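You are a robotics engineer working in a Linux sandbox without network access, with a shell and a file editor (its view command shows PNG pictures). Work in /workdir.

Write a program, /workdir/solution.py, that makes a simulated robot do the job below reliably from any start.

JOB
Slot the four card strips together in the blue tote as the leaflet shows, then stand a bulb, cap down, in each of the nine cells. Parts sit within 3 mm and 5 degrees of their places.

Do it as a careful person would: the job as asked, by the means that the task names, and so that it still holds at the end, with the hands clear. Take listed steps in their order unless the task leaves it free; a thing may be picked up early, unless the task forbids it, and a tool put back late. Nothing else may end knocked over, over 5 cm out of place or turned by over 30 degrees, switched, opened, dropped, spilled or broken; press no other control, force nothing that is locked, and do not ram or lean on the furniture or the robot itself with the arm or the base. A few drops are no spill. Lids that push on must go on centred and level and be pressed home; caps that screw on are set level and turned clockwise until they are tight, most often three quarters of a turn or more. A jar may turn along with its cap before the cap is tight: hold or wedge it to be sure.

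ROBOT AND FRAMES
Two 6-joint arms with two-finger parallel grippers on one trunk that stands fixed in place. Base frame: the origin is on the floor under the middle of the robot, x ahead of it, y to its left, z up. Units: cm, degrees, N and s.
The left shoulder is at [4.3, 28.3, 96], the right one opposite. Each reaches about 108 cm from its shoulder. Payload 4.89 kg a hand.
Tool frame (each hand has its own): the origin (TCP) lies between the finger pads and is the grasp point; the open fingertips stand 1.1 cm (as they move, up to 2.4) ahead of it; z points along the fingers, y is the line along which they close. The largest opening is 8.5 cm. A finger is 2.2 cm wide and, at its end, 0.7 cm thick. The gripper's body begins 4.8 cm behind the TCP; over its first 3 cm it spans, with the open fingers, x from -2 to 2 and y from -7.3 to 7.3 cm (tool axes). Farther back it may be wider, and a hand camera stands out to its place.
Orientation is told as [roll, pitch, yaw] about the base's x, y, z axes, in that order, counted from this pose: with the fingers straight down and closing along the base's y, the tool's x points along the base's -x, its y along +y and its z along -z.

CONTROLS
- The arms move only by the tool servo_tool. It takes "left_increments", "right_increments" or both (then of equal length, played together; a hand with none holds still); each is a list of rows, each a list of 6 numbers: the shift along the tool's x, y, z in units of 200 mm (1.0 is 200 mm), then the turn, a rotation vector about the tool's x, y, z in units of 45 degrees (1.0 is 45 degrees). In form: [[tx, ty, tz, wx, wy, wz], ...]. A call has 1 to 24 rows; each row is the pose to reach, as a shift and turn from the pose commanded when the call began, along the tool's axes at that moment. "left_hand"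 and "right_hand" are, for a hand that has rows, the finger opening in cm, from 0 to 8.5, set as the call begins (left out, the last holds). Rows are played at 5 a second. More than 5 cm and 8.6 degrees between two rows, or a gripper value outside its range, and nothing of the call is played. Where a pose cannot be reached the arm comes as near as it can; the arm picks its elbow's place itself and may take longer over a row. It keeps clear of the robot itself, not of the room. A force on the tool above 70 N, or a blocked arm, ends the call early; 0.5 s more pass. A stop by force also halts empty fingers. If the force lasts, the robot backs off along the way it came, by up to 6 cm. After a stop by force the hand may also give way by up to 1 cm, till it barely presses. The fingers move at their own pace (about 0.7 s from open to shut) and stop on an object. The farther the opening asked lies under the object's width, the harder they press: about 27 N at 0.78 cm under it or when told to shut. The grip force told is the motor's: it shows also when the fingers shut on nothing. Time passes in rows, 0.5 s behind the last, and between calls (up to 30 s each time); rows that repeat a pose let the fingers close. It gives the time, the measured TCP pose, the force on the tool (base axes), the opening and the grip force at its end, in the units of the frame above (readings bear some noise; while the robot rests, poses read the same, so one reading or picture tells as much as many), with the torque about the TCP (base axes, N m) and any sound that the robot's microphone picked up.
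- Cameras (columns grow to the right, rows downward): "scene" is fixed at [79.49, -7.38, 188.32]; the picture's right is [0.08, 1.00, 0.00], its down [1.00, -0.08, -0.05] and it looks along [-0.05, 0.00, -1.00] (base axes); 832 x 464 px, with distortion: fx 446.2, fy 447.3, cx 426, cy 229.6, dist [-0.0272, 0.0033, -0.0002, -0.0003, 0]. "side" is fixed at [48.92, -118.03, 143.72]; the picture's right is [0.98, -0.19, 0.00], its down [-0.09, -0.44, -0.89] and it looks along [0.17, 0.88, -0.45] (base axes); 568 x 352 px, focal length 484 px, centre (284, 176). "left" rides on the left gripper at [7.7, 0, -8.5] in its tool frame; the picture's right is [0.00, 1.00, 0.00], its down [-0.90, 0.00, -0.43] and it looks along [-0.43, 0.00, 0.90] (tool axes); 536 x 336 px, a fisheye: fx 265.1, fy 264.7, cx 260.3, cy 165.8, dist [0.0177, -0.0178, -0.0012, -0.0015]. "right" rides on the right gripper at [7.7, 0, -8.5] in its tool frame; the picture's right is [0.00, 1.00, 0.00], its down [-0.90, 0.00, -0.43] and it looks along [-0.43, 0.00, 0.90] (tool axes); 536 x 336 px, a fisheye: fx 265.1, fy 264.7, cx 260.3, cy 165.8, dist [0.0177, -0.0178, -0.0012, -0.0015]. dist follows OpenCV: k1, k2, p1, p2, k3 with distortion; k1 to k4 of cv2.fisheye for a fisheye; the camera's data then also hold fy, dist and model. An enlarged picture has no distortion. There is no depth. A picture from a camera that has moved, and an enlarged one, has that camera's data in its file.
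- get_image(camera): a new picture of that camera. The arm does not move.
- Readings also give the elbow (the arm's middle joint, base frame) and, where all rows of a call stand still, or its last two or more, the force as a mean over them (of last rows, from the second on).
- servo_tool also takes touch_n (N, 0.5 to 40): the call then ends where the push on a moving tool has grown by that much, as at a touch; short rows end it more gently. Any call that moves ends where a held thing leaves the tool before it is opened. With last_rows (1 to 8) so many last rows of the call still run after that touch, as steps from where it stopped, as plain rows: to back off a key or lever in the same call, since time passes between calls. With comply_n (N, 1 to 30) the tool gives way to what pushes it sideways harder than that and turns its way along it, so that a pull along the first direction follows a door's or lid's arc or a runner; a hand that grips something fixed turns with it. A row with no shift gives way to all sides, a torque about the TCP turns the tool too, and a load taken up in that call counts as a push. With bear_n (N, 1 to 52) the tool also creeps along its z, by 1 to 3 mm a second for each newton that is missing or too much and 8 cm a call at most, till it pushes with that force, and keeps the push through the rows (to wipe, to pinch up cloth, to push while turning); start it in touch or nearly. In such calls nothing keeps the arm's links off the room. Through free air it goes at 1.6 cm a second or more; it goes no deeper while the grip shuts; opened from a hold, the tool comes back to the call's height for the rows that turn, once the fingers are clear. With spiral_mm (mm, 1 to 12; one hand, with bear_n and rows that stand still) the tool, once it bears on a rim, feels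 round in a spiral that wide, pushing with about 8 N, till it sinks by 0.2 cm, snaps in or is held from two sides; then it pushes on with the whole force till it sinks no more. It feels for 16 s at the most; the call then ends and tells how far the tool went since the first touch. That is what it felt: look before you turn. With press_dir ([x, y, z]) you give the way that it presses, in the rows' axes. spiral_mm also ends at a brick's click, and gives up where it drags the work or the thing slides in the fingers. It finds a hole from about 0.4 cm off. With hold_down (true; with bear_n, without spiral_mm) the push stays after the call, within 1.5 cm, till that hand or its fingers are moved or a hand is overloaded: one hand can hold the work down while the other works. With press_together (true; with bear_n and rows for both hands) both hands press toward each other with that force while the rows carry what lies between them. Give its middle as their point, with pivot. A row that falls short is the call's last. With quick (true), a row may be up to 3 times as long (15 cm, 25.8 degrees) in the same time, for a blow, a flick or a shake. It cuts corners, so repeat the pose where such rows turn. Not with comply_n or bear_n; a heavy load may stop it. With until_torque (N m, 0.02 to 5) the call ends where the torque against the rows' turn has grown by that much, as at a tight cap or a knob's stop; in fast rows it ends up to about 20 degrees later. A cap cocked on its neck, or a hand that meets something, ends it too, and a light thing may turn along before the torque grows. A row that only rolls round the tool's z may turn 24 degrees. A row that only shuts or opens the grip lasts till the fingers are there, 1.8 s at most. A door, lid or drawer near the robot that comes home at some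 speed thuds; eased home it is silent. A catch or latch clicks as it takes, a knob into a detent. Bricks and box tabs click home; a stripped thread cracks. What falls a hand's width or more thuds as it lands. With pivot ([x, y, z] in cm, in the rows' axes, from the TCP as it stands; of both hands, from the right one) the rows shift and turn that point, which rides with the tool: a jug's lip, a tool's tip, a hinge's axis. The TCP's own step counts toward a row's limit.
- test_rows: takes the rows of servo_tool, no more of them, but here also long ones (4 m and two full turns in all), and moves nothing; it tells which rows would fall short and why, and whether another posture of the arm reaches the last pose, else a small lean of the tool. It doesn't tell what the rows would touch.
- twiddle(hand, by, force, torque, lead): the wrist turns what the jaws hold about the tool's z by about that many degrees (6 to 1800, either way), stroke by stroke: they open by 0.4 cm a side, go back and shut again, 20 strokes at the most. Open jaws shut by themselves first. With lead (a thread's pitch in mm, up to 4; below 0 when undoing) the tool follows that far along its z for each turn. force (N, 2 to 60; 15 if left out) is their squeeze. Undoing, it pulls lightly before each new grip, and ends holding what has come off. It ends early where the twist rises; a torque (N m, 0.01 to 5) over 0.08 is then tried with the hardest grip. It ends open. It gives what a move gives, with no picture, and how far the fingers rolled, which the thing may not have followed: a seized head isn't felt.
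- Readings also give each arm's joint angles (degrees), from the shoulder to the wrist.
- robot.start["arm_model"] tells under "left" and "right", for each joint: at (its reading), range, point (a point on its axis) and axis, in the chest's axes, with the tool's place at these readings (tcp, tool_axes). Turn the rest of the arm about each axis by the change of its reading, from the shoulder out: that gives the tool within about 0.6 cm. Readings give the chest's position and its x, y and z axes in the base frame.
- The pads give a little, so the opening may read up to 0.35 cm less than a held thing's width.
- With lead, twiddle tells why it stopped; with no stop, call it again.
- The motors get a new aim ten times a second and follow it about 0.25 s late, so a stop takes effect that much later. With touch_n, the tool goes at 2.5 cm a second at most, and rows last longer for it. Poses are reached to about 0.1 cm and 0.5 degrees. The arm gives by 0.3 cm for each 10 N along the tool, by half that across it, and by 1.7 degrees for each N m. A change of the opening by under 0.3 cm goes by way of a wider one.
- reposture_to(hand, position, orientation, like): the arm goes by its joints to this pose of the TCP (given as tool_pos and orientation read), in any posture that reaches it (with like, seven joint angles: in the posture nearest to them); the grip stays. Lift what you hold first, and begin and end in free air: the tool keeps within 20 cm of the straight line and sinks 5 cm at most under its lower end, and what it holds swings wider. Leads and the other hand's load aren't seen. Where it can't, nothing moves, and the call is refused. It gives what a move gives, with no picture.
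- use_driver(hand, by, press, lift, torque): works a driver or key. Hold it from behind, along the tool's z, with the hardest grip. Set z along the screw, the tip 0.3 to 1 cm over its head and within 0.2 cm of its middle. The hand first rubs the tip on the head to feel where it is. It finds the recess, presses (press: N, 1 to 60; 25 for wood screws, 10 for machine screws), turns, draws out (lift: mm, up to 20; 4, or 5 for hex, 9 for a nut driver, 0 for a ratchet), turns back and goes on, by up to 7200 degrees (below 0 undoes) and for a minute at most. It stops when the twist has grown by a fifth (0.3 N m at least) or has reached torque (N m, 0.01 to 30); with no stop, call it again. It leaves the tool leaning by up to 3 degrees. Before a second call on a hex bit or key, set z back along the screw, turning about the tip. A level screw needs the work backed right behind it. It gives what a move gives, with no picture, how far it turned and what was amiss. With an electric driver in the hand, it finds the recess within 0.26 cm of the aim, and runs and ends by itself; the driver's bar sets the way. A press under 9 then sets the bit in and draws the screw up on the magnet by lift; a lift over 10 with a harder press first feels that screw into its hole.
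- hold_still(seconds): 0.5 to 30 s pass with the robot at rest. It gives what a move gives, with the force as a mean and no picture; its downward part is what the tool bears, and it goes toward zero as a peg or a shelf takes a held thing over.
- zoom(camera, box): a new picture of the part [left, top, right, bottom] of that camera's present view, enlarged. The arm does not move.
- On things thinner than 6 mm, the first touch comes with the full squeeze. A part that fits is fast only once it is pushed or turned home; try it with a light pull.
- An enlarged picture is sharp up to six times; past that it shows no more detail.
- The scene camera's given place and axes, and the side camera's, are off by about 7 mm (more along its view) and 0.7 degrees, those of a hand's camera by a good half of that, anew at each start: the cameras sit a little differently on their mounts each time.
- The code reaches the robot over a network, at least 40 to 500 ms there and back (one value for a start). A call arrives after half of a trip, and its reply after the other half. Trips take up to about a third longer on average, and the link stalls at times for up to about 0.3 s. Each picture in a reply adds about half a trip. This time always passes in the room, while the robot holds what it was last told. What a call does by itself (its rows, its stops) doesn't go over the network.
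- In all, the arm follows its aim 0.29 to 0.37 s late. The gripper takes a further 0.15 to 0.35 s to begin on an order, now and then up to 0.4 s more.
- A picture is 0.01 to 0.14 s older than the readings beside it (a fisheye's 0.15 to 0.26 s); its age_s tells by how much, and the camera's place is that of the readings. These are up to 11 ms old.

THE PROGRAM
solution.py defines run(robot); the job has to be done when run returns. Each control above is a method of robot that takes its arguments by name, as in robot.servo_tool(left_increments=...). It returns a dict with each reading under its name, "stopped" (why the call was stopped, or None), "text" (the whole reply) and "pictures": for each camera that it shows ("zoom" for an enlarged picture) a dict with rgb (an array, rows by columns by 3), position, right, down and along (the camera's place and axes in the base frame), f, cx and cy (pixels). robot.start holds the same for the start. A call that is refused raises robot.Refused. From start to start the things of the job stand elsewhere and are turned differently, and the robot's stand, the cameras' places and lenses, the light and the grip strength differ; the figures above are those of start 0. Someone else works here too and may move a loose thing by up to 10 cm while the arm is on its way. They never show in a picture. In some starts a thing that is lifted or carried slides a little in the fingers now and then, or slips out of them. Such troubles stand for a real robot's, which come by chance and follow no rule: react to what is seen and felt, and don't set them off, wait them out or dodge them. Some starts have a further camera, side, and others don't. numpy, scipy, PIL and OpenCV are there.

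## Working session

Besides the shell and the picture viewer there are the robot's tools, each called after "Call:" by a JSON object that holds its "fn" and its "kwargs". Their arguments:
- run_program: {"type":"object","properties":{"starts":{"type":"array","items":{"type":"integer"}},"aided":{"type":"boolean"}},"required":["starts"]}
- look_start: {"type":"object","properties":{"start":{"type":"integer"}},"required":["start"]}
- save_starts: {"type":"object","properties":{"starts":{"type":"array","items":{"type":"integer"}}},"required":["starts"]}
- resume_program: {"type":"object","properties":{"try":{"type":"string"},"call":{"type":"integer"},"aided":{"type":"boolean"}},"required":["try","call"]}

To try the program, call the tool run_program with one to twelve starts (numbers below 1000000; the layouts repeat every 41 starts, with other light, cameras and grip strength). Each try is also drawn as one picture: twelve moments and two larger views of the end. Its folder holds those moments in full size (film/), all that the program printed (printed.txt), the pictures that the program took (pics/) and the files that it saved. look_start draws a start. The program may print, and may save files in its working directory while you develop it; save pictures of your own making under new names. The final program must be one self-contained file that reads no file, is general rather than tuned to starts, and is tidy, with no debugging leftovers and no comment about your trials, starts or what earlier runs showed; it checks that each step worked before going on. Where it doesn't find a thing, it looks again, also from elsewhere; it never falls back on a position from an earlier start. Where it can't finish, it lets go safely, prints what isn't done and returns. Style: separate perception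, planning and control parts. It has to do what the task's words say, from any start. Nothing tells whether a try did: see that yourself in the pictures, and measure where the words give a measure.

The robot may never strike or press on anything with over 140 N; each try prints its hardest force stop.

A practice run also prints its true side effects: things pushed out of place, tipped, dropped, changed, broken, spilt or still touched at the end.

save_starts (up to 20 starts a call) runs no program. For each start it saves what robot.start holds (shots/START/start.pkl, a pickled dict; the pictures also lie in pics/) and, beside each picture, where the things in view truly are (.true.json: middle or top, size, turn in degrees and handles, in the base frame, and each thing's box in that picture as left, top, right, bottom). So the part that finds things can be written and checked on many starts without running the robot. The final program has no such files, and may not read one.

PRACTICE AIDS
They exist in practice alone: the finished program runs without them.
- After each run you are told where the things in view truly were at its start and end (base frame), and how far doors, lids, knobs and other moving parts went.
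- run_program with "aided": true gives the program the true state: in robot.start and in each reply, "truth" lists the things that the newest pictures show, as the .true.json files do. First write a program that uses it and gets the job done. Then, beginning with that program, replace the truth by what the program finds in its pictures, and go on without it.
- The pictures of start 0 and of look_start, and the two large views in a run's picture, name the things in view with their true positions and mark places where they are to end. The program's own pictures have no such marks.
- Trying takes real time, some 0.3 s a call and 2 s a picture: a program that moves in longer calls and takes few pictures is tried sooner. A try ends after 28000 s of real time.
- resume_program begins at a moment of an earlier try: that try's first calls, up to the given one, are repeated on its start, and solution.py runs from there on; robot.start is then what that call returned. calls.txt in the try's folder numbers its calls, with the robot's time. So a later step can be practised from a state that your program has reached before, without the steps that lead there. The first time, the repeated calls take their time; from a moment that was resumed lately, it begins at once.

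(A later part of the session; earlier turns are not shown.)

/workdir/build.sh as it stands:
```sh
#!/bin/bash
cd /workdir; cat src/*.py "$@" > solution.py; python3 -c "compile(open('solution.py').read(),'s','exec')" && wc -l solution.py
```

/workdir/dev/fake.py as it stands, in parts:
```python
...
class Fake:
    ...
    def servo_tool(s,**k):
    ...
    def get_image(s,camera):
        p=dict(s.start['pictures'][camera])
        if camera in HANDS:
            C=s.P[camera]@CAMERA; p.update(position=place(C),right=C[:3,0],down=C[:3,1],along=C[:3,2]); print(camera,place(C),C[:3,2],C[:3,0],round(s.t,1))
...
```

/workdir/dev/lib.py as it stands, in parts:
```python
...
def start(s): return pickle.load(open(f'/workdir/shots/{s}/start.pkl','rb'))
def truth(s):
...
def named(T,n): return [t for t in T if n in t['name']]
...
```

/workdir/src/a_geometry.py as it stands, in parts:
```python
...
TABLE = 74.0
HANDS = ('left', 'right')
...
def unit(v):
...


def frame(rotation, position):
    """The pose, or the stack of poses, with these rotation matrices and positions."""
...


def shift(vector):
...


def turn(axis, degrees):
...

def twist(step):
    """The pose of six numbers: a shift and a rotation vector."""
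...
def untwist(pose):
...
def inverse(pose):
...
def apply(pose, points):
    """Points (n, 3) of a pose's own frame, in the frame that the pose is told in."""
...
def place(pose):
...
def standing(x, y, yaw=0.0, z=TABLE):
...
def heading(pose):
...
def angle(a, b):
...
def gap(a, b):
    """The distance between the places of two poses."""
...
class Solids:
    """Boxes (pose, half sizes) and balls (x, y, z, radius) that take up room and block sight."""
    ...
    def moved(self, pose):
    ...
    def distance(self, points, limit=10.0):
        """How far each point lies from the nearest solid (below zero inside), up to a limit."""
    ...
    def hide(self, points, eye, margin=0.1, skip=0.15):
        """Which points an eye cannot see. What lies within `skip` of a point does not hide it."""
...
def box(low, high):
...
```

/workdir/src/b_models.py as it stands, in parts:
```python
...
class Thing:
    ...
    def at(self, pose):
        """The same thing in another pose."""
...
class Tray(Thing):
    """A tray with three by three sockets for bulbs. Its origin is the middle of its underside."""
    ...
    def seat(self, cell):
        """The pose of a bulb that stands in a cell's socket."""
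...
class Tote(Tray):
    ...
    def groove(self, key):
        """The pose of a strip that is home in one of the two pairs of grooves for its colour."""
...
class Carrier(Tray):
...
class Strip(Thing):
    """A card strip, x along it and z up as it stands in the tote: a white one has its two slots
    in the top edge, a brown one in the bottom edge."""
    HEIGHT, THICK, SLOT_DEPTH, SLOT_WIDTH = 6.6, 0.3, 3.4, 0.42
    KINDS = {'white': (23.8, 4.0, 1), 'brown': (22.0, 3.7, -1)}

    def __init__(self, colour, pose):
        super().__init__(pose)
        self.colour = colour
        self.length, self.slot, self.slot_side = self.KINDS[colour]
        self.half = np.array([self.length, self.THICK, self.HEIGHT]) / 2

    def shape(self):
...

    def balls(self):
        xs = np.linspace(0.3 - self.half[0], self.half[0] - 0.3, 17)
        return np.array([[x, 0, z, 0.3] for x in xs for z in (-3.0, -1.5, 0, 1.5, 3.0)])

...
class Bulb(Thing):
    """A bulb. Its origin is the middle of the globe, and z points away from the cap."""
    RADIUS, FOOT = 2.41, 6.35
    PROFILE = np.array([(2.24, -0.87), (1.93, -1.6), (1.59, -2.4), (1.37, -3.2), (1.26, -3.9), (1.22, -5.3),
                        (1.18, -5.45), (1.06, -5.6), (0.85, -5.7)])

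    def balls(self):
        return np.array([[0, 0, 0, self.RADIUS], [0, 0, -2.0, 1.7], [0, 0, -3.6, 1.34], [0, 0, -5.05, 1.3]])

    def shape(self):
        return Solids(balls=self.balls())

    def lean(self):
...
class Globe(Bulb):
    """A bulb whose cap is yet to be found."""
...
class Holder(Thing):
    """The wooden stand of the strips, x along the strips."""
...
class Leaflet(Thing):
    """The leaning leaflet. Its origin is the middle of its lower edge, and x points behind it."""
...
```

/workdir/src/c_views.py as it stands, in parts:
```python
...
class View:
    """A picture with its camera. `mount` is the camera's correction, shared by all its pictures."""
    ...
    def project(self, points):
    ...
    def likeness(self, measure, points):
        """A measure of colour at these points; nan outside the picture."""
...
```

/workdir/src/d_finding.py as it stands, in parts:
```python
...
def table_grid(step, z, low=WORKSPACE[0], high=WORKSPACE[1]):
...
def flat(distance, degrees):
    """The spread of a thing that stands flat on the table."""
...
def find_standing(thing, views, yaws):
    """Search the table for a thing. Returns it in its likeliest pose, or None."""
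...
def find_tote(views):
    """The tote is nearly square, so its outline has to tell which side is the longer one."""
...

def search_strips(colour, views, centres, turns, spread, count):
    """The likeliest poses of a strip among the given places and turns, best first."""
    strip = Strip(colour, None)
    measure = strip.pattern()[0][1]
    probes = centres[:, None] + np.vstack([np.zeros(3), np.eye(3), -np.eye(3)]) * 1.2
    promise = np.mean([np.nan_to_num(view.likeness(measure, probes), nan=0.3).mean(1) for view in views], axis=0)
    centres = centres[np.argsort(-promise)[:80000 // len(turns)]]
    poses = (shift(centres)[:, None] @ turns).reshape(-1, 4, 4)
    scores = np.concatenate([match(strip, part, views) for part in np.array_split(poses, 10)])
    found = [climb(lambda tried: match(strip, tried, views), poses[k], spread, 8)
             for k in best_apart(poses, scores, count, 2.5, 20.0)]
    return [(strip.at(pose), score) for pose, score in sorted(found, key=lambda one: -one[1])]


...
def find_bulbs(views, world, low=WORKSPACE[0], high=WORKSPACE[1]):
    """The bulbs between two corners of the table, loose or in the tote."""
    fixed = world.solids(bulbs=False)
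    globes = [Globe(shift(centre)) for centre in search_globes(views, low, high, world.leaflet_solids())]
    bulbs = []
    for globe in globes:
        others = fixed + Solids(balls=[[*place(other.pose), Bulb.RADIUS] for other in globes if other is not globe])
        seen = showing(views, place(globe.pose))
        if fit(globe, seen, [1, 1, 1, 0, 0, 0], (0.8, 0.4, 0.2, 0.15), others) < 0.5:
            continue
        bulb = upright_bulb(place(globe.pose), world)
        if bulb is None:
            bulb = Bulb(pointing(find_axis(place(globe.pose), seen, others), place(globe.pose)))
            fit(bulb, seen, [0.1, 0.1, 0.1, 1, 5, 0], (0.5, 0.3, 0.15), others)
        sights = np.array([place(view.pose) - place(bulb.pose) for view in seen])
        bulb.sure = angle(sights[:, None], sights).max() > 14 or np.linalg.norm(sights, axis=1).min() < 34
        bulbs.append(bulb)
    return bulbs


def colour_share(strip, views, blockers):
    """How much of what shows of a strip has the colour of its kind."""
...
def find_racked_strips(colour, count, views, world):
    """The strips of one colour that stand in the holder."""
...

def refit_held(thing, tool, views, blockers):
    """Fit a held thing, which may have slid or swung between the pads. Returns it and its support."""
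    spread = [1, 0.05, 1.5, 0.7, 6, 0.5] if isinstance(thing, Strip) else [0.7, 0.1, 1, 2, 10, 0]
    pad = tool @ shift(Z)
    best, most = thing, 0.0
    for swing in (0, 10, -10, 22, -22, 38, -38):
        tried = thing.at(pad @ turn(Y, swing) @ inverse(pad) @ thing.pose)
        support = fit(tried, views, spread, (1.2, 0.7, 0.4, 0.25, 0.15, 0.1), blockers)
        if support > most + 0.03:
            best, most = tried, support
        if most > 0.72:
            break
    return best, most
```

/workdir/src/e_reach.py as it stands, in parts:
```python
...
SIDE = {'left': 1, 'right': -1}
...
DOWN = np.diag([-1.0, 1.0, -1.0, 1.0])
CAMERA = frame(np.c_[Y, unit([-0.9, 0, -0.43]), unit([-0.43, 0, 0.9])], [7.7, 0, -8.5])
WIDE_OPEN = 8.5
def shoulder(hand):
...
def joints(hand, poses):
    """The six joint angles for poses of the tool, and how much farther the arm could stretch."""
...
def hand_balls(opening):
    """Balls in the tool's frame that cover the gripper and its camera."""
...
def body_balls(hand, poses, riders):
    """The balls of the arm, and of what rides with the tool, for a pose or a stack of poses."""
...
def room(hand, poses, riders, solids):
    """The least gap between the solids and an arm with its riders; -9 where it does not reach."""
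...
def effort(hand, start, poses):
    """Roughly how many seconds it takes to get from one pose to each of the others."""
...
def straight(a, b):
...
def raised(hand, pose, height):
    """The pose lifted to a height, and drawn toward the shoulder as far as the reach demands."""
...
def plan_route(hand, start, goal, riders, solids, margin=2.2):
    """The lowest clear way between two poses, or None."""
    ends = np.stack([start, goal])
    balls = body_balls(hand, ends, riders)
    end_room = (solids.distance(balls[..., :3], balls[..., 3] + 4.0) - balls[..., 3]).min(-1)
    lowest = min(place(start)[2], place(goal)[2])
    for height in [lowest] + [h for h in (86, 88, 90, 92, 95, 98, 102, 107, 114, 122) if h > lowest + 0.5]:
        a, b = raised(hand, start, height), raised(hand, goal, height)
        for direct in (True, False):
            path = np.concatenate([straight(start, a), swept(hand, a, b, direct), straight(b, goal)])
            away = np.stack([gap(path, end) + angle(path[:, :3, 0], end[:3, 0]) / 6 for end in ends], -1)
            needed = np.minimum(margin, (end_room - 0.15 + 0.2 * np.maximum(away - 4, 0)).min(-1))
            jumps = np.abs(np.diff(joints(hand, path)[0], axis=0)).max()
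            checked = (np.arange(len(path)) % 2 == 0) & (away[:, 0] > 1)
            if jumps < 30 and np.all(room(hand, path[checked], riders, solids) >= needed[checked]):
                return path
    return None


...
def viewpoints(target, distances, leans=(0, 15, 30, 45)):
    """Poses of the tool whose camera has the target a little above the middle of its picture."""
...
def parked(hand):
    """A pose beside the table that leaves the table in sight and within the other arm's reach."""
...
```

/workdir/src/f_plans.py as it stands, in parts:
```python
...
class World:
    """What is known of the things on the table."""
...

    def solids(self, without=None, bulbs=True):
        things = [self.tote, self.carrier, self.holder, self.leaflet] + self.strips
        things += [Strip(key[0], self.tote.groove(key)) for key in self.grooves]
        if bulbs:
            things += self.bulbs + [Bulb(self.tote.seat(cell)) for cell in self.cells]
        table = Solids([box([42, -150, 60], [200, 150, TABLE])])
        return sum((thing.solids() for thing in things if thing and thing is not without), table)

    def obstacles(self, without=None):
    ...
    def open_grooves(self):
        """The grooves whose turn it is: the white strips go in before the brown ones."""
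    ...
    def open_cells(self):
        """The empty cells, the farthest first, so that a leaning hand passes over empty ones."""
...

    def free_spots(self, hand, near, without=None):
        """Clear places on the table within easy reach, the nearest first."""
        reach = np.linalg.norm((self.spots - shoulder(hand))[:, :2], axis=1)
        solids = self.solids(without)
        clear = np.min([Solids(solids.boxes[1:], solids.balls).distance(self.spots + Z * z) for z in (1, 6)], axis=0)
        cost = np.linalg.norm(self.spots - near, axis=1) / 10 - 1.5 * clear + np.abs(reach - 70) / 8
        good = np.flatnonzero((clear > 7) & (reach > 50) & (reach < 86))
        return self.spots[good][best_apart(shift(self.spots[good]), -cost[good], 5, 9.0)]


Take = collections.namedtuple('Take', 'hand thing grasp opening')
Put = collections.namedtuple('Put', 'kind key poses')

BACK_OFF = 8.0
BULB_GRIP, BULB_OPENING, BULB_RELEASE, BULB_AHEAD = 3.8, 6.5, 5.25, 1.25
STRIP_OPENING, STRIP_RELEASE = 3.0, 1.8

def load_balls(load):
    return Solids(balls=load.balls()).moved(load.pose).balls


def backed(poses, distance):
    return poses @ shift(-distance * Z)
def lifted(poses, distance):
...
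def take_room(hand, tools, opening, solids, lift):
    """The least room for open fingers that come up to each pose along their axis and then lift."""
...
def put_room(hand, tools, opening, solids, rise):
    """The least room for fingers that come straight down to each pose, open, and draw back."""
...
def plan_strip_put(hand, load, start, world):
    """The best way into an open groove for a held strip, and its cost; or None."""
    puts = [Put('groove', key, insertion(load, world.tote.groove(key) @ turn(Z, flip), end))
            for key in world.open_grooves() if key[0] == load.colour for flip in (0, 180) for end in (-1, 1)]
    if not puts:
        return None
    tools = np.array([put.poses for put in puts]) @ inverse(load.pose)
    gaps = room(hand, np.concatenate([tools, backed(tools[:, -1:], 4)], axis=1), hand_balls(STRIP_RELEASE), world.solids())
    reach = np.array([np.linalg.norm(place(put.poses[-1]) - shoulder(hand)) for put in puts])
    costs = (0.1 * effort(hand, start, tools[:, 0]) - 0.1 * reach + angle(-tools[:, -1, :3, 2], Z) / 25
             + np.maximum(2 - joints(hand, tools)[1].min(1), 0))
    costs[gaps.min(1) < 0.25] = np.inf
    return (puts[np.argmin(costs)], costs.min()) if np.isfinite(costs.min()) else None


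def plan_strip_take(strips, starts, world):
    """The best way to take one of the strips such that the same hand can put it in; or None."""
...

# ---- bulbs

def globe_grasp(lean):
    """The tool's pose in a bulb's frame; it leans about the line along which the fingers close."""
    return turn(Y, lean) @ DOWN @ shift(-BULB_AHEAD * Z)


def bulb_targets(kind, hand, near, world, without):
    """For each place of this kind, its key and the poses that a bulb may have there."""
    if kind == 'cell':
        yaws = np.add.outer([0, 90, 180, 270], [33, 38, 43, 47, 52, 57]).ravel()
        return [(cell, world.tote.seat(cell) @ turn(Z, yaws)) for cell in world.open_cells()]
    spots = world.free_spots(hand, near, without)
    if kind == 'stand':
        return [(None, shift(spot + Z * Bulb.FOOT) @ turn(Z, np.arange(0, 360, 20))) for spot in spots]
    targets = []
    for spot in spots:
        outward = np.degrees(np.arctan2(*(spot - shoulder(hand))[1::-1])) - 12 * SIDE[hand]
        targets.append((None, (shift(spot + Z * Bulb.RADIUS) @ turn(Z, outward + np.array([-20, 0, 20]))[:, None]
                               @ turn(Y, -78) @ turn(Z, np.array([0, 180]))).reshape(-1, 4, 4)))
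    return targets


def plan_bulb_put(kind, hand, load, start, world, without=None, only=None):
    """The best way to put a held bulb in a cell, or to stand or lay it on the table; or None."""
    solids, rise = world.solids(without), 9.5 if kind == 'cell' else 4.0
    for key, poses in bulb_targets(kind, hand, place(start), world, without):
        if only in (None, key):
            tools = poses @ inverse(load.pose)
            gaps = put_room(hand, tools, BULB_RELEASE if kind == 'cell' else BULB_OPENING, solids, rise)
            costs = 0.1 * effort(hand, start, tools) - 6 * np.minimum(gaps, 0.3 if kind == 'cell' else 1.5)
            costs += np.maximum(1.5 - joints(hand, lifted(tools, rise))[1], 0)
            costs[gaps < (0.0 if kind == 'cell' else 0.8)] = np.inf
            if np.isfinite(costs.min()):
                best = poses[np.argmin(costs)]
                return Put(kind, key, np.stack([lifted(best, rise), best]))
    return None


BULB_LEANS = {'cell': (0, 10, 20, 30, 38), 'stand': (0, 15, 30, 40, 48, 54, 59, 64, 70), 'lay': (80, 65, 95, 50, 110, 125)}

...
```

View /workdir/start0/pics/000_scene.png

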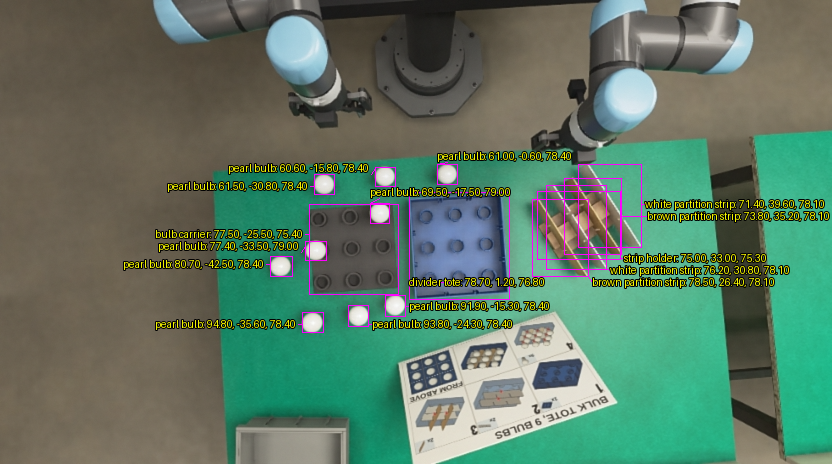

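View /workdir/start0/pics/000_side.png

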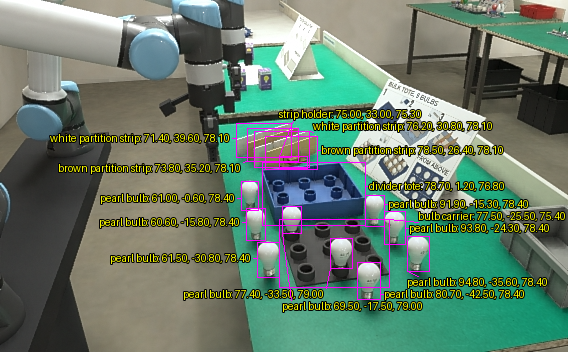

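```bash
cd /workdir && python3 - <<'EOF'
import re
def sub(path, old, new):
    s=open(path).read(); assert s.count(old)==1,(path,old,s.count(old)); open(path,'w').write(s.replace(old,new))

# ---- plans
s=open('src/f_plans.py').read()
s=s[:s.index('# ---- bulbs')]+'''# ---- bulbs

BULB_LEANS = {'cell': (0, 10, 20, 30, 38), 'stand': (0, 15, 30, 40, 48, 54, 59, 64, 70), 'lay': (80, 65, 95, 50, 110, 125)}


def globe_grasp(lean):
    """The tool's pose in a bulb's frame; it leans about the line along which the fingers close."""
    return turn(Y, lean) @ DOWN @ shift(-BULB_AHEAD * Z)


def held(thing, tool):
    """A thing in the frame of the tool that holds it. A bulb's y axis is turned to the tool's."""
    pose = inverse(tool) @ thing.pose
    if isinstance(thing, Bulb):
        x = unit(np.cross(Y, pose[:3, 2]))
        pose = frame(np.c_[x, np.cross(pose[:3, 2], x), pose[:3, 2]], place(pose))
    return thing.at(pose)


def bulb_targets(kind, hand, near, world, without):
    """For each place of this kind: its tray, its cell, and the poses that a bulb may have there."""
    if kind == 'cell':
        yaws = np.add.outer([0, 90, 180, 270], [33, 38, 43, 47, 52, 57]).ravel()
        return [(world.tote, cell, world.tote.seat(cell) @ turn(Z, yaws)) for cell in world.open_cells()]
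    spots, yaws = world.free_spots(hand, near, without), turn(Z, np.arange(0, 360, 15))
    if kind == 'stand':
        return ([(world.carrier, cell, world.carrier.seat(cell) @ yaws) for cell in world.free_sockets(hand)]
                + [(None, None, shift(spot + Z * Bulb.FOOT) @ yaws) for spot in spots])
    targets = []
    for spot in spots:
        outward = np.degrees(np.arctan2(*(spot - shoulder(hand))[1::-1])) - 12 * SIDE[hand]
        lying = turn(Z, outward + np.array([-20, 0, 20]))[:, None] @ turn(Y, -78) @ turn(Z, np.array([0, 180]))
        targets.append((None, None, shift(spot + Z * Bulb.RADIUS) @ lying.reshape(-1, 4, 4)))
    return targets


def plan_bulb_put(kind, hand, load, start, world, without=None, first=False):
    """The best way to put a held bulb in a cell, or to stand or lay it elsewhere; or None."""
    solids, in_cell = world.solids(without), kind == 'cell'
    for tray, cell, poses in bulb_targets(kind, hand, place(start), world, without)[:1 if first else None]:
        tools, rise = poses @ inverse(load.pose), 9.0 if in_cell else 5.5
        gaps = put_room(hand, tools, BULB_RELEASE if in_cell else BULB_OPENING, solids, rise)
        costs = 0.1 * effort(hand, start, tools) - 6 * np.minimum(gaps, 0.3 if in_cell else 1.5)
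        costs += np.maximum(1.5 - joints(hand, lifted(tools, rise))[1], 0)
        costs[gaps < (0.0 if in_cell else 0.8)] = np.inf
        if np.isfinite(costs.min()):
            best = poses[np.argmin(costs)]
            return Put(tray, cell, np.stack([lifted(best, rise), best]))
    return None


def plan_bulb_take(bulb, kind, starts, world, least_room, first=False):
    """The best way to take a bulb such that the same hand can put it in a place of this kind; or None."""
    solids, yaws = world.solids(bulb), turn(Z, np.arange(0, 360, 10))
    hands = sorted(HANDS, key=lambda hand: np.linalg.norm(place(bulb.pose) - shoulder(hand)) + 12 * SIDE[hand])
    for size, hand in itertools.product(BULB_LEANS[kind], hands):
        options = []
        for lean, opening in itertools.product({size, -size}, (BULB_OPENING, 5.7)):
            grasps = yaws @ globe_grasp(lean)
            tools = bulb.pose @ grasps
            gaps = take_room(hand, tools, opening, solids, 3.0)
            costs = 0.1 * effort(hand, starts[hand], tools) - np.minimum(gaps, 1.5) + 2 * np.abs(tools[:, 2, 1]) - opening
            costs[gaps < least_room] = np.inf
            if np.isfinite(costs.min()):
                options.append((costs.min(), Take(hand, bulb, grasps[np.argmin(costs)], opening)))
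        for _, take in sorted(options, key=lambda option: option[0]):
            tool = bulb.pose @ take.grasp
            if plan_bulb_put(kind, hand, held(bulb, tool), tool, world, bulb, first):
                return take
    return None


def plan_next_bulb(starts, world):
    """How to take the next bulb: lying and far ones first, and straight to a cell where that can be done."""
    bulbs = sorted(world.bulbs, key=lambda bulb: -bulb.lean() - np.linalg.norm(place(bulb.pose) - shoulder('right')))
    ways = (('cell', True), ('cell', False), ('stand', False), ('lay', False))
    for least_room, (kind, first), bulb in itertools.product((0.6, 0.2, -0.1), ways, bulbs):
        take = plan_bulb_take(bulb, kind, starts, world, least_room, first)
        if take:
            return take
    return None


'''
s=s.replace("Put = collections.namedtuple('Put', 'kind key poses')","Put = collections.namedtuple('Put', 'tray key poses')")
s=s.replace("Put('groove', key,","Put(world.tote, key,")
s=s.replace('''    def free_spots(self''','''    def free_sockets(self, hand):
        """The carrier's empty sockets, the nearest first."""
        seats = {cell: place(self.carrier.seat(cell)) for cell in Tray.CELLS if self.carrier}
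        return sorted((cell for cell, seat in seats.items()
                       if all(bulb.solids().distance(seat - np.outer([0, 4], Z)).min() > 3.5 for bulb in self.bulbs)),
                      key=lambda cell: np.linalg.norm(seats[cell] - shoulder(hand)))

    def free_spots(self''')
s=s.replace('''def load_balls(load):
    return Solids(balls=load.balls()).moved(load.pose).balls


''','')
open('src/f_plans.py','w').write(s)

sub('src/e_reach.py','''        a, b = raised(hand, start, height), raised(hand, goal, height)
        for direct''','''        a, b = raised(hand, start, height), raised(hand, goal, height)
        bottom = (apply(np.stack([a, b]), riders[:, :3])[..., 2] - riders[:, 3]).min()
        if bottom < TABLE + 10.3 and np.linalg.norm(place(a - b)[:2]) > 6:
            continue
        for direct''')
sub('src/e_reach.py','(86, 88, 90, 92, 95, 98, 102, 107, 114, 122)','(86, 88, 90, 91.5, 93, 95, 98, 102, 107, 114, 122)')
sub('src/e_reach.py','"""The lowest clear way between two poses, or None."""','"""The lowest clear way between two poses, or None. A long way passes above a standing bulb\'s height."""')

sub('src/d_finding.py','''def refit_held(''','''def find_spots(view):
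    """Places that lie well within the table's edges."""
    grid = table_grid(2.0, TABLE)
    green = grid[view.likeness(is_green, grid) > 0.9]
    if len(green) < 3:
        return green
    hull = cv2.convexHull(green[:, :2].astype(np.float32))
    return grid[[cv2.pointPolygonTest(hull, (x, y), True) > 9 for x, y, _ in grid]]


def refit_held(''')
EOF
cat > src/g_control.py <<'EOF'
# ======================================================================================
# Control: the arms and the cameras
# ======================================================================================

class Setback(Exception):
    """A step went otherwise than planned."""


class Arm:
    """One arm: its latest readings, the pose that it was last told, and what it holds."""
    ROW_UNITS = np.array([20.0, 20.0, 20.0, 45.0, 45.0, 45.0])

    def __init__(self, robot, hand):
        self.robot, self.hand = robot, hand
        self.heard_fall = False
        self.read(robot.start)
        self.aim = self.pose
        self.opening = min(self.width, WIDE_OPEN)
        self.load = None

    def read(self, reply):
        rotation = Rotation.from_euler('xyz', reply[self.hand + '_orientation'], degrees=True).as_matrix()
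        self.pose = frame(rotation, reply[self.hand + '_tool_pos']) @ DOWN
        self.width = reply[self.hand + '_gripper_width']
        self.force = np.array(reply[self.hand + '_contact_force'])
        self.heard_fall |= 'thud' in reply.get('text', '')

    def carried(self):
        """The load in the base frame."""
        return self.load.at(self.pose @ self.load.pose)

    def holds(self, thing):
        return thing.GRIP_WIDTHS[0] < self.width < thing.GRIP_WIDTHS[1]

    def riders(self, with_load=True):
        """Balls in the tool's frame that cover the hand and its load."""
        hand = hand_balls(np.clip(max(self.opening, self.width), 0, WIDE_OPEN))
        if self.load is None or not with_load:
            return hand
        return np.vstack([hand, Solids(balls=self.load.balls()).moved(self.load.pose).balls])

    def solids(self, with_load=True):
        return Solids(balls=body_balls(self.hand, self.pose, self.riders(with_load)))

    def play(self, poses, **options):
        """One call of the servo. Returns why it stopped early, or None."""
        rows = untwist(inverse(self.aim) @ poses) / self.ROW_UNITS
        reply = self.robot.servo_tool(**{self.hand + '_increments': rows.tolist()}, **options)
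        self.read(reply)
        fell_short = gap(self.pose, poses[-1]) > 1.5 and not reply['stopped']
        self.aim = self.pose if reply['stopped'] or fell_short else poses[-1]
        if self.load and (not self.holds(self.load) or 'left the tool' in (reply['stopped'] or '')):
            self.load = None
            raise Setback(f'the {self.hand} hand lost what it held')
        return 'it fell short' if fell_short else reply['stopped']

    def follow(self, path, step=4.0, rest=0, touch=None):
        """Follow a dense path in rows of the given length. Returns whether it ended at a touch."""
        steps = untwist(inverse(np.concatenate([[self.aim], path[:-1]])) @ path)
        done = np.cumsum(np.maximum(np.linalg.norm(steps[:, :3], axis=1) / step,
                                    np.linalg.norm(steps[:, 3:], axis=1) / min(7.8, 5 * step)) + 1e-6)
        count = int(np.ceil(done[-1]))
        marks = np.arange(1, count + 1) * done[-1] / count
        index = np.searchsorted(done, marks - 1e-9)
        behind = (done[index] - marks) / np.diff(done, prepend=0)[index]
        rows = path[index] @ twist(untwist(inverse(twist(steps[index]))) * behind[:, None])
        chunks = np.array_split(rows, -(-count // 20))
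        chunks[-1] = np.concatenate([chunks[-1], np.repeat(rows[-1:], rest, axis=0)])
        for chunk in chunks:
            stopped = self.play(chunk, **({'touch_n': touch} if touch else {}))
            if stopped and touch and 'force' in stopped:
                return True
            if stopped:
                raise Setback(f'the {self.hand} arm stopped: {stopped}')
        return False

    def move(self, *goals, step=2.0, rest=0, touch=None):
        """Go through the poses in straight lines."""
        path = np.concatenate([straight(a, b) for a, b in zip((self.aim,) + goals, goals)])
        return self.follow(path, step, rest, touch)

    def grip(self, opening):
        if opening != self.opening:
            self.opening = opening
            self.play(self.aim[None], **{self.hand + '_hand': float(opening)})

    def release(self, opening):
        self.load = None
        self.grip(opening)


class Rig:
    """Both arms and all cameras, moving among the things of a world."""

    def __init__(self, robot, world):
        self.robot, self.world = robot, world
        self.arms = {hand: Arm(robot, hand) for hand in HANDS}
        self.mounts = {camera: np.zeros(6) for camera in robot.start['pictures']}

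    def other(self, arm):
        return self.arms['right' if arm.hand == 'left' else 'left']

    def aims(self):
        return {hand: arm.aim for hand, arm in self.arms.items()}

    def heard_fall(self):
        return any(arm.heard_fall for arm in self.arms.values())

    def loads(self):
        return sum((arm.carried().solids() for arm in self.arms.values() if arm.load), Solids())

    def view(self, picture, camera):
        view = View(picture, self.mounts[camera])
        view.blockers = sum((arm.solids(with_load=False) for arm in self.arms.values()), Solids())
        return view

    def look(self, camera):
        return self.view(self.robot.get_image(camera=camera)['pictures'][camera], camera)

    def zoom(self, camera, view, points, border=8):
        """An enlarged picture of the part of a view that holds these points."""
        pixels = view.project(points)
        corners = np.clip([pixels.min(0) - border, pixels.max(0) + border], 0, view.size - 1)
        reply = self.robot.zoom(camera=camera, box=corners.astype(int).ravel().tolist())
        return self.view(reply['pictures']['zoom'], camera)

    def obstacles(self, arm):
        other = self.other(arm).solids()
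        other.balls[:, 3] += 1.0
        return self.world.obstacles() + other

    def route(self, arm, goal):
        return plan_route(arm.hand, arm.aim, goal, arm.riders(), self.obstacles(arm))

    def park(self, arm):
        if gap(arm.aim, parked(arm.hand)) > 1:
            route = self.route(arm, parked(arm.hand))
            if route is None:
                raise Setback(f'no clear way to park the {arm.hand} arm')
            arm.follow(route, 4.8)

    def make_way(self, arm, poses):
        """Park the other arm if this one would come near it."""
        other = self.other(arm)
        if other.load is None and room(arm.hand, poses, arm.riders(), other.solids()).min() < 3.0:
            self.park(other)

    def travel(self, arm, goal, rest=3):
        """Go to a pose by the lowest clear way."""
        lowest = plan_route(arm.hand, arm.aim, goal, arm.riders(), self.world.obstacles())
        if lowest is not None:
            self.make_way(arm, lowest)
        route = self.route(arm, goal)
        if route is None:
            raise Setback(f'no clear way for the {arm.hand} arm')
        arm.follow(route, 3.0 if arm.load else 4.5, rest)

    def look_from(self, arm, poses, merits, keep_out=Solids()):
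        """Take a picture from the pose with the most merit that the arm gets to readily."""
        merits = merits - 0.1 * effort(arm.hand, arm.aim, poses)
        merits[room(arm.hand, poses, arm.riders(), self.obstacles(arm) + keep_out) < 2.5] = -np.inf
        for k in np.argsort(-merits)[:12]:
            if np.isfinite(merits[k]) and np.allclose(poses[k], arm.aim):
                return self.look(arm.hand)
            route = self.route(arm, poses[k]) if np.isfinite(merits[k]) else None
            if route is not None:
                arm.follow(route, 4.5, rest=3)
                return self.look(arm.hand)
        return None

    def look_around(self, arm, target, distance, count, steep=50):
        """Pictures of a place from several sides, with the camera turned differently in each."""
        if self.other(arm).load is None:
            self.park(self.other(arm))
        poses = viewpoints(target, [distance])
        eyes = poses @ CAMERA
        sights = unit(place(eyes) - target)
        base = -np.maximum(angle(sights, Z) - (90 - steep), 0) / 10
        views = []
        for _ in range(count):
            news = [np.minimum(angle(eyes[:, :3, 0], view.pose[:3, 0]) / 80, 1)
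                    + np.minimum(angle(sights, place(view.pose) - target) / 45, 1) for view in views]
            view = self.look_from(arm, poses, base + np.min(news, axis=0) if views else base)
            views += [view] if view else []
        return views

    def watch(self, worker, target, coming):
        """Pictures of a hand's work: its own, and the other hand's from the side of its pads.

        The other hand keeps out of the way of the poses that are coming."""
        arm = self.other(worker)
        poses = np.concatenate([[arm.aim], viewpoints(target, [22, 28, 35])])
        eyes = poses @ CAMERA
        sights = target - place(eyes)
        aside = 90 - np.abs(90 - angle(sights, worker.aim[:3, 1]))
        merits = (-np.maximum(aside, 35) / 15 - np.linalg.norm(sights, axis=1) / 12
                  - np.maximum(angle(sights, eyes[:, :3, 2]) - 22, 0) / 4
                  - 4 * (worker.solids(with_load=False) + self.world.solids()).hide(place(eyes), target, 1.0))
        merits[0] += 0.6
        keep_out = body_balls(worker.hand, coming, worker.riders()).reshape(-1, 4) + [0, 0, 0, 1.0]
        side = self.look_from(arm, poses, merits, Solids(balls=keep_out))
        if side is None:
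            self.make_way(worker, coming)
        return [self.look(worker.hand), side or self.look('scene')]


EOF
cat > src/h_survey.py <<'EOF'
# ======================================================================================
# Control: looking for the things
# ======================================================================================

class Scout:
    """Takes the pictures that keep the world up to date."""

    def __init__(self, rig):
        self.rig, self.world = rig, rig.world
        self.calibrated = False

    def views_of(self, target, distance, count, steep=50):
        """Pictures of a place from the free hand nearest to it."""
        views = []
        for arm in sorted(self.rig.arms.values(), key=lambda arm: np.linalg.norm(target - shoulder(arm.hand))):
            if arm.load is None and len(views) < count:
                views += self.rig.look_around(arm, target, distance, count - len(views), steep)
        return views

    def sweep(self):
        """Pictures of the whole table from the hands."""
        return [view for y in (40, 12, -12, -40) for view in self.views_of(np.array([80, y, TABLE]), 45, 1, 65)]

    def survey(self):
        """Find everything anew."""
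        world, rig = self.world, self.rig
        world.surveyed = False
        for arm in rig.arms.values():
            if arm.load is None:
                rig.park(arm)
        for arm in rig.arms.values():
            arm.heard_fall = False
        scene = rig.look('scene')
        world.leaflet = world.leaflet or find_standing(Leaflet(None), [scene], range(-60, 61, 10))
        tote_views = self.locate_tote(scene)
        self.locate_stands(scene)
        self.locate_strips(scene, tote_views)
        self.locate_bulbs(scene, tote_views)
        world.spots = find_spots(scene)
        world.surveyed = True

    def locate_tote(self, scene):
        """Find the tote exactly. Returns the close pictures of it."""
        world = self.world
        contents = world.contents() + self.rig.loads()
        for attempt in range(3):
            if attempt or world.tote is None:
                found = find_tote(self.sweep() if attempt == 2 else [self.rig.look('scene') if attempt else scene])
                if found is None:
                    continue
                world.move_tote(found)
                contents = world.contents() + self.rig.loads()
            middle = place(world.tote.pose) + 3 * Z
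            if not self.calibrated:
                views = [view for arm in self.rig.arms.values() for view in self.rig.look_around(arm, middle, 30, 3)]
                self.calibrated = calibrate(world.tote, views, scene, self.rig.mounts)
                if self.calibrated:
                    return views
            else:
                views = self.views_of(middle, 30, 2, 55)
                if fit(world.tote, views, flat(2, 4), (1.5, 0.8, 0.4, 0.2, 0.12), contents) > 0.55:
                    return views
        raise Setback('the tote was not found')

    def locate_stands(self, scene):
        world = self.world
        if world.leaflet:
            fit(world.leaflet, [scene], flat(2, 3), (3, 2, 1))
        world.carrier = find_standing(Carrier(None), [scene], range(-45, 45, 10))
        if world.carrier:
            fit(world.carrier, [scene], flat(1, 5), (1.5, 1, 0.5, 0.3))
        world.holder = world.holder or find_standing(Holder(None), [scene], range(-90, 90, 15))

    def locate_strips(self, scene, tote_views):
        world = self.world
        world.strips = []
        carried = [arm.load.colour for arm in self.rig.arms.values() if isinstance(arm.load, Strip)]
        missing = collections.Counter(key[0] for key in Tote.GROOVES if key not in world.grooves)
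        missing.subtract(carried)
        if +missing and world.holder:
            middle = place(world.holder.pose) + 5 * Z
            views = [scene] + self.views_of(middle, 28, 2, 55)
            racked = [strip for colour in +missing for strip in find_racked_strips(colour, missing[colour], views, world)]
            for strip in racked:
                others = sum((other.solids() for other in racked if other is not strip), world.holder.solids())
                if fit(strip, views, [1, 1, 0.2, 1, 0.3, 3], (0.8, 0.5, 0.3, 0.2, 0.12), others) > 0.5:
                    world.strips.append(strip)
            refit_holder(world, views)

    def locate_bulbs(self, scene, tote_views):
        world = self.world
        wanted = len(Tote.CELLS) - sum(isinstance(arm.load, Bulb) for arm in self.rig.arms.values())
        views = [scene]
        middle = place((world.carrier or world.tote).pose) + 3 * Z
        views += self.views_of(middle, 48, 2, 55)
        if world.carrier:
            fit(world.carrier, views, flat(1, 3), (0.5, 0.3, 0.2))
        world.sort_bulbs(find_bulbs(views + tote_views[-2:], world))
        if len(world.bulbs) + len(world.cells) < wanted:
            views += self.sweep()
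            world.sort_bulbs(find_bulbs(views + tote_views[-2:], world))

    def look_closer(self, bulb):
        """Find the bulbs around one of them anew, from near by."""
        middle = place(bulb.pose)
        views = self.views_of(middle, 24, 2, 45)
        found = find_bulbs(views, self.world, middle[:2] - 9, middle[:2] + 9)
        near = [one for one in found if gap(one.pose, bulb.pose) < 3]
        if not near:
            raise Setback('a bulb is not where it seemed to be')
        bulb.pose, bulb.sure = near[0].pose, True


EOF
cat > src/i_handling.py <<'EOF'
# ======================================================================================
# Control: taking and putting
# ======================================================================================

class Handler:
    """Takes things and puts them, and checks each step."""

    def __init__(self, rig):
        self.rig, self.world = rig, rig.world

    def take(self, take):
        rig, world, arm, thing = self.rig, self.world, self.rig.arms[take.hand], take.thing
        arm.grip(take.opening)
        rig.travel(arm, backed(thing.pose @ take.grasp, BACK_OFF))
        if rig.heard_fall() or not still_there(thing, [rig.look(arm.hand)], world.solids(thing)):
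            raise Setback('the thing to be taken is no longer in its place')
        tool = thing.pose @ take.grasp
        rig.make_way(arm, tool[None])
        arm.move(backed(tool, 5))
        if arm.move(tool, step=0.5, rest=1, touch=10):
            raise Setback('the fingers met something on their way')
        arm.grip(thing.GRIP)
        if not arm.holds(thing):
            arm.grip(take.opening)
            raise Setback('the fingers did not get hold')
        world.remove(thing)
        arm.load = held(thing, arm.pose)
        arm.move(raised(arm.hand, arm.aim, place(arm.aim)[2] + 3.0), step=1.0)

    def check_load(self, arm, put):
        """See how the load sits in the fingers and where its tray stands. Returns the put, brought up to date."""
        rig, world = self.rig, self.world
        tools = put.poses @ inverse(arm.load.pose)
        middle = apply(arm.pose @ arm.load.pose, arm.load.balls()[:, :3]).mean(0)
        views = rig.watch(arm, middle - Z, np.concatenate([tools, backed(tools[-1:], BACK_OFF)]))
        thing, support = refit_held(arm.carried(), arm.pose, views, world.solids())
        if support < 0.4:
            raise Setback('the held thing was not seen clearly')
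        arm.load = held(thing, arm.pose)
        if put.tray is None:
            return put
        before = put.tray.pose
        if fit(put.tray, views, flat(0.3, 0.7), (0.8, 0.4, 0.2, 0.12), world.contents() + thing.solids()) < 0.45:
            put.tray.pose = before
            raise Setback('a tray is no longer in its place')
        return put._replace(poses=put.tray.pose @ inverse(before) @ put.poses)

    def hover(self, arm, plan):
        """Bring the load over its place until a check finds it there. Returns the put."""
        for _ in range(4):
            put = plan()
            if put is None:
                raise Setback('there is no way to put the held thing')
            self.rig.travel(arm, put.poses[0] @ inverse(arm.load.pose))
            put = self.check_load(arm, put)
            error = untwist(inverse(put.poses[0]) @ arm.carried().pose)
            if np.linalg.norm(error[:3]) < 0.6 and np.linalg.norm(error[3:5]) < 4:
                return put
        raise Setback('the held thing does not stay still in the fingers')

    def put_strip(self, arm):
        world = self.world
        put = self.hover(arm, lambda: (plan_strip_put(arm.hand, arm.load, arm.aim, world) or [None])[0])
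        tools = put.poses @ inverse(arm.load.pose)
        arm.move(tools[0])
        if arm.move(tools[1], step=0.4, touch=6):
            raise Setback('the strip did not enter its grooves')
        arm.move(*tools[2:4], step=0.2)
        if arm.move(tools[4], lifted(tools[5], -0.3), step=0.4, touch=14):
            if place(arm.pose - tools[5])[2] > 0.5:
                raise Setback('the strip stuck on its way down')
        colour = arm.load.colour
        arm.release(STRIP_RELEASE)
        arm.move(backed(arm.aim, BACK_OFF), rest=2)
        world.grooves.add(put.key)
        strip = Strip(colour, put.poses[-1])
        views = self.rig.watch(arm, place(strip.pose) + 2 * Z, arm.aim[None])
        world.grooves.remove(put.key)
        support = fit(strip, views, [0.1, 0.1, 1, 0.5, 3, 0.3], (1.0, 0.5, 0.25, 0.12), world.solids())
        if support < 0.4 or gap(strip.pose, put.poses[-1]) > 0.25:
            raise Setback('the strip is not home')
        world.grooves.add(put.key)

    def put_bulb(self, arm):
        world = self.world

        def plan():
            puts = (plan_bulb_put(kind, arm.hand, arm.load, arm.aim, world) for kind in BULB_LEANS)
            return next(filter(None, puts), None)

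        for _ in range(4):
            put = self.hover(arm, plan)
            top, home = put.poses @ inverse(arm.load.pose)
            arm.move(top)
            touched = arm.move(lifted(home, 3.0), step=0.5, touch=5) or arm.move(lifted(home, -0.5), step=0.25, touch=5)
            if touched and place(arm.pose - home)[2] < 0.35:
                break
            arm.move(top, step=1.0)
        else:
            raise Setback('the bulb does not go into its place')
        bulb = arm.load.at(put.poses[-1])
        arm.release(BULB_RELEASE if put.tray is world.tote else BULB_OPENING)
        arm.move(backed(arm.aim, 2), step=0.6)
        arm.move(backed(arm.aim, BACK_OFF - 2), rest=2)
        if not still_there(bulb, [self.rig.look(arm.hand)], world.solids()):
            raise Setback('the bulb did not stay where it was put')
        world.add_bulb(bulb)


EOF
cat > src/j_job.py <<'EOF'
# ======================================================================================
# The job
# ======================================================================================

class Job:
    MOST_STEPS, MOST_SETBACKS = 90, 14

    def __init__(self, robot):
        self.world = World()
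        self.rig = Rig(robot, self.world)
        self.scout, self.handler = Scout(self.rig), Handler(self.rig)
        self.inspected = False

    def step(self):
        """Do the next thing that the state of the world calls for."""
        world, rig = self.world, self.rig
        loaded = [arm for arm in rig.arms.values() if arm.load]
        self.inspected = False
        if not world.surveyed or not world.left_to_do():
            self.scout.survey()
            self.inspected = True
        elif loaded and isinstance(loaded[0].load, Strip):
            self.handler.put_strip(loaded[0])
        elif loaded:
            self.handler.put_bulb(loaded[0])
        elif rig.heard_fall():
            world.surveyed = False
        elif world.open_grooves():
            colour = world.open_grooves()[0][0]
            take = plan_strip_take([strip for strip in world.strips if strip.colour == colour], rig.aims(), world)
            if take is None:
                raise Setback(f'no {colour} strip can be taken')
            self.handler.take(take)
        else:
            take = plan_next_bulb(rig.aims(), world)
            if take is None:
                raise Setback('no bulb can be taken')
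            if take.thing.sure:
                self.handler.take(take)
            else:
                self.scout.look_closer(take.thing)

    def withdraw(self):
        """Lift both hands clear of whatever they are at."""
        self.world.surveyed = False
        for arm in self.rig.arms.values():
            if place(arm.aim)[2] < TABLE + 14:
                if arm.load is None:
                    arm.move(backed(arm.aim, 4), step=1.0)
                arm.move(raised(arm.hand, arm.aim, TABLE + (19 if arm.load else 15)), step=1.5)

    def work(self):
        setbacks, troubled = 0, False
        for _ in range(self.MOST_STEPS):
            try:
                if troubled:
                    troubled = False
                    self.withdraw()
                self.step()
            except Setback as setback:
                print(f'Setback: {setback}.')
                setbacks, troubled = setbacks + 1, True
            if setbacks > self.MOST_SETBACKS or (self.inspected and not self.world.left_to_do()):
                return

    def finish(self):
        for arm in self.rig.arms.values():
            if arm.load is None:
                self.rig.park(arm)


def run(robot):
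    job = Job(robot)
    job.work()
    job.finish()
    left = job.world.left_to_do()
    print(f'Not done: {left}.' if left else 'Done: four strips and nine bulbs are in the tote.')
EOF
python3 - <<'EOF'
def sub(path, old, new):
    s=open(path).read(); assert s.count(old)==1,(path,old,s.count(old)); open(path,'w').write(s.replace(old,new))
sub('src/b_models.py',"""    KINDS = {'white'""","""    GRIP, GRIP_WIDTHS = 0.0, (0.13, 0.6)
    KINDS = {'white'""")
sub('src/b_models.py',"""    RADIUS, FOOT = 2.41, 6.35
""","""    RADIUS, FOOT = 2.41, 6.35
    GRIP, GRIP_WIDTHS = 3.8, (4.25, 5.1)
""")
sub('src/b_models.py',"""    def balls(self):
        return np.array([[0, 0, 0, self.RADIUS]""","""    def __init__(self, pose, sure=True):
        super().__init__(pose)
        self.sure = sure

    def balls(self):
        return np.array([[0, 0, 0, self.RADIUS]""")
sub('src/f_plans.py',"BULB_GRIP, BULB_OPENING, BULB_RELEASE, BULB_AHEAD = 3.8, 6.5, 5.25, 1.25","BULB_OPENING, BULB_RELEASE, BULB_AHEAD = 6.5, 5.25, 1.25")
sub('src/f_plans.py',"""    def solids(self, without=None, bulbs=True):
        things = [self.tote, self.carrier, self.holder, self.leaflet] + self.strips
        things += [Strip(key[0], self.tote.groove(key)) for key in self.grooves]
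        if bulbs:
            things += self.bulbs + [Bulb(self.tote.seat(cell)) for cell in self.cells]
        table = Solids([box([42, -150, 60], [200, 150, TABLE])])
        return sum((thing.solids() for thing in things if thing and thing is not without), table)
""","""    def contents(self, without=None, bulbs=True):
        \"\"\"The solids of the strips and bulbs, loose or home.\"\"\"
        things = self.strips + [Strip(key[0], self.tote.groove(key)) for key in sorted(self.grooves)]
        if bulbs:
            things += self.bulbs + [Bulb(self.tote.seat(cell)) for cell in sorted(self.cells)]
        return sum((thing.solids() for thing in things if thing is not without), Solids())

    def solids(self, without=None, bulbs=True):
        table = Solids([box([42, -150, 60], [200, 150, TABLE])])
        stands = filter(None, (self.tote, self.carrier, self.holder, self.leaflet))
        return sum((thing.solids() for thing in stands), table) + self.contents(without, bulbs)

    def move_tote(self, found):
        \"\"\"Take over a new pose of the tote, whose two ends look alike.\"\"\"
        if self.tote and found.pose[:3, 0] @ self.tote.pose[:3, 0] < 0:
            found.pose = found.pose @ turn(Z, 180)
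        self.tote = found

    def remove(self, thing):
        (self.strips if isinstance(thing, Strip) else self.bulbs).remove(thing)

    def add_bulb(self, bulb):
        \"\"\"Note a bulb as filling a cell, or as loose.\"\"\"
        for cell in Tote.CELLS:
            if gap(bulb.pose, self.tote.seat(cell)) < 0.45 and bulb.lean() < 4.5:
                self.cells.add(cell)
                return
        self.bulbs.append(bulb)

    def sort_bulbs(self, bulbs):
        self.bulbs, self.cells = [], set()
        for bulb in bulbs:
            self.add_bulb(bulb)

    def left_to_do(self):
        counts = ((len(Tote.GROOVES) - len(self.grooves), 'strips to slot in'),
                  (len(Tote.CELLS) - len(self.cells), 'cells to fill'))
        return ' and '.join(f'{count} {what}' for count, what in counts if count)
""")
sub('src/d_finding.py',"""def search_strips(""","""def calibrate(tote, views, scene, mounts):
    \"\"\"Fit the tote and the cameras' mounts together. Returns whether all pictures agree.\"\"\"
    for mount in mounts.values():
        mount[:] = 0
    hands = [mounts[hand] for hand in HANDS]
    fit(tote, views, flat(3, 3), (2.5, 1.5, 1, 0.5), mounts=hands, mount_spread=[0.3] * 6)
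    fit(tote, views, flat(1, 1), (0.4, 0.25, 0.15, 0.1), mounts=hands, mount_spread=[0.4] * 6)
    fit(tote, [scene], flat(0, 0), (3, 2, 1, 0.5, 0.3, 0.2), mounts=[mounts['scene']], mount_spread=[0.7, 0.7, 1.2] + [0.7] * 3)
    return len(views) > 3 and all(fit(tote, [view], flat(0, 0), (0.15,)) > 0.6 for view in views)


def search_strips(""")
sub('src/d_finding.py',"""        bulb.sure = angle(sights[:, None], sights).max() > 14 or np.linalg.norm(sights, axis=1).min() < 34
""","""        bulb.sure = bulb.lean() < 5 and angle(sights[:, None], sights).max() > 14
""")
sub('src/d_finding.py',"""def find_spots(""","""def refit_holder(world, views):
    \"\"\"Fit the holder, which is square to the strips that stand in it.\"\"\"
    if world.strips:
        world.holder.pose = standing(*place(world.holder.pose)[:2], heading(world.strips[0].pose))
    fit(world.holder, views, flat(1, 1), (1.5, 0.8, 0.4, 0.2), world.contents())


def still_there(thing, views, blockers):
    \"\"\"Whether a thing is where it is thought to be. If so, its pose is refined.\"\"\"
    if isinstance(thing, Strip):
        seen = thing.at(thing.pose)
        good = fit(seen, views, [0.2, 0.4, 0.05, 0.5, 0.1, 1.5], (0.6, 0.3, 0.15, 0.1), blockers) > 0.45
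        good = good and colour_share(seen, views, blockers) > 0.3
    else:
        seen = Globe(shift(place(thing.pose)))
        good = fit(seen, views, [0.5, 0.5, 0.12, 0, 0, 0], (0.8, 0.4, 0.2, 0.1), blockers) > 0.55
        seen.pose = frame(thing.pose[:3, :3], place(seen.pose))
    if good and gap(seen.pose, thing.pose) < 0.8:
        thing.pose = seen.pose
        return True
    return False


def find_spots(""")
EOF
cat > dev/trace.py <<'EOF'


# ---- development tracing ----
import functools as _ft, sys as _sys
_LOG = []; _REC = [None]
def _now(): return _REC[0].now() if _REC[0] else (0, 0)
def _say(*a):
    _LOG.append('%3d %6.1f ' % _now() + ' '.join(str(x) for x in a))
def _true_of(thing):
    T = (_REC[0].truth if _REC[0] else None) or []
    if isinstance(thing, Strip): name, c = thing.colour + ' partition', place(thing.pose)
    elif isinstance(thing, Bulb): name, c = 'pearl', place(thing.pose) - 1.97 * thing.pose[:3, 2]
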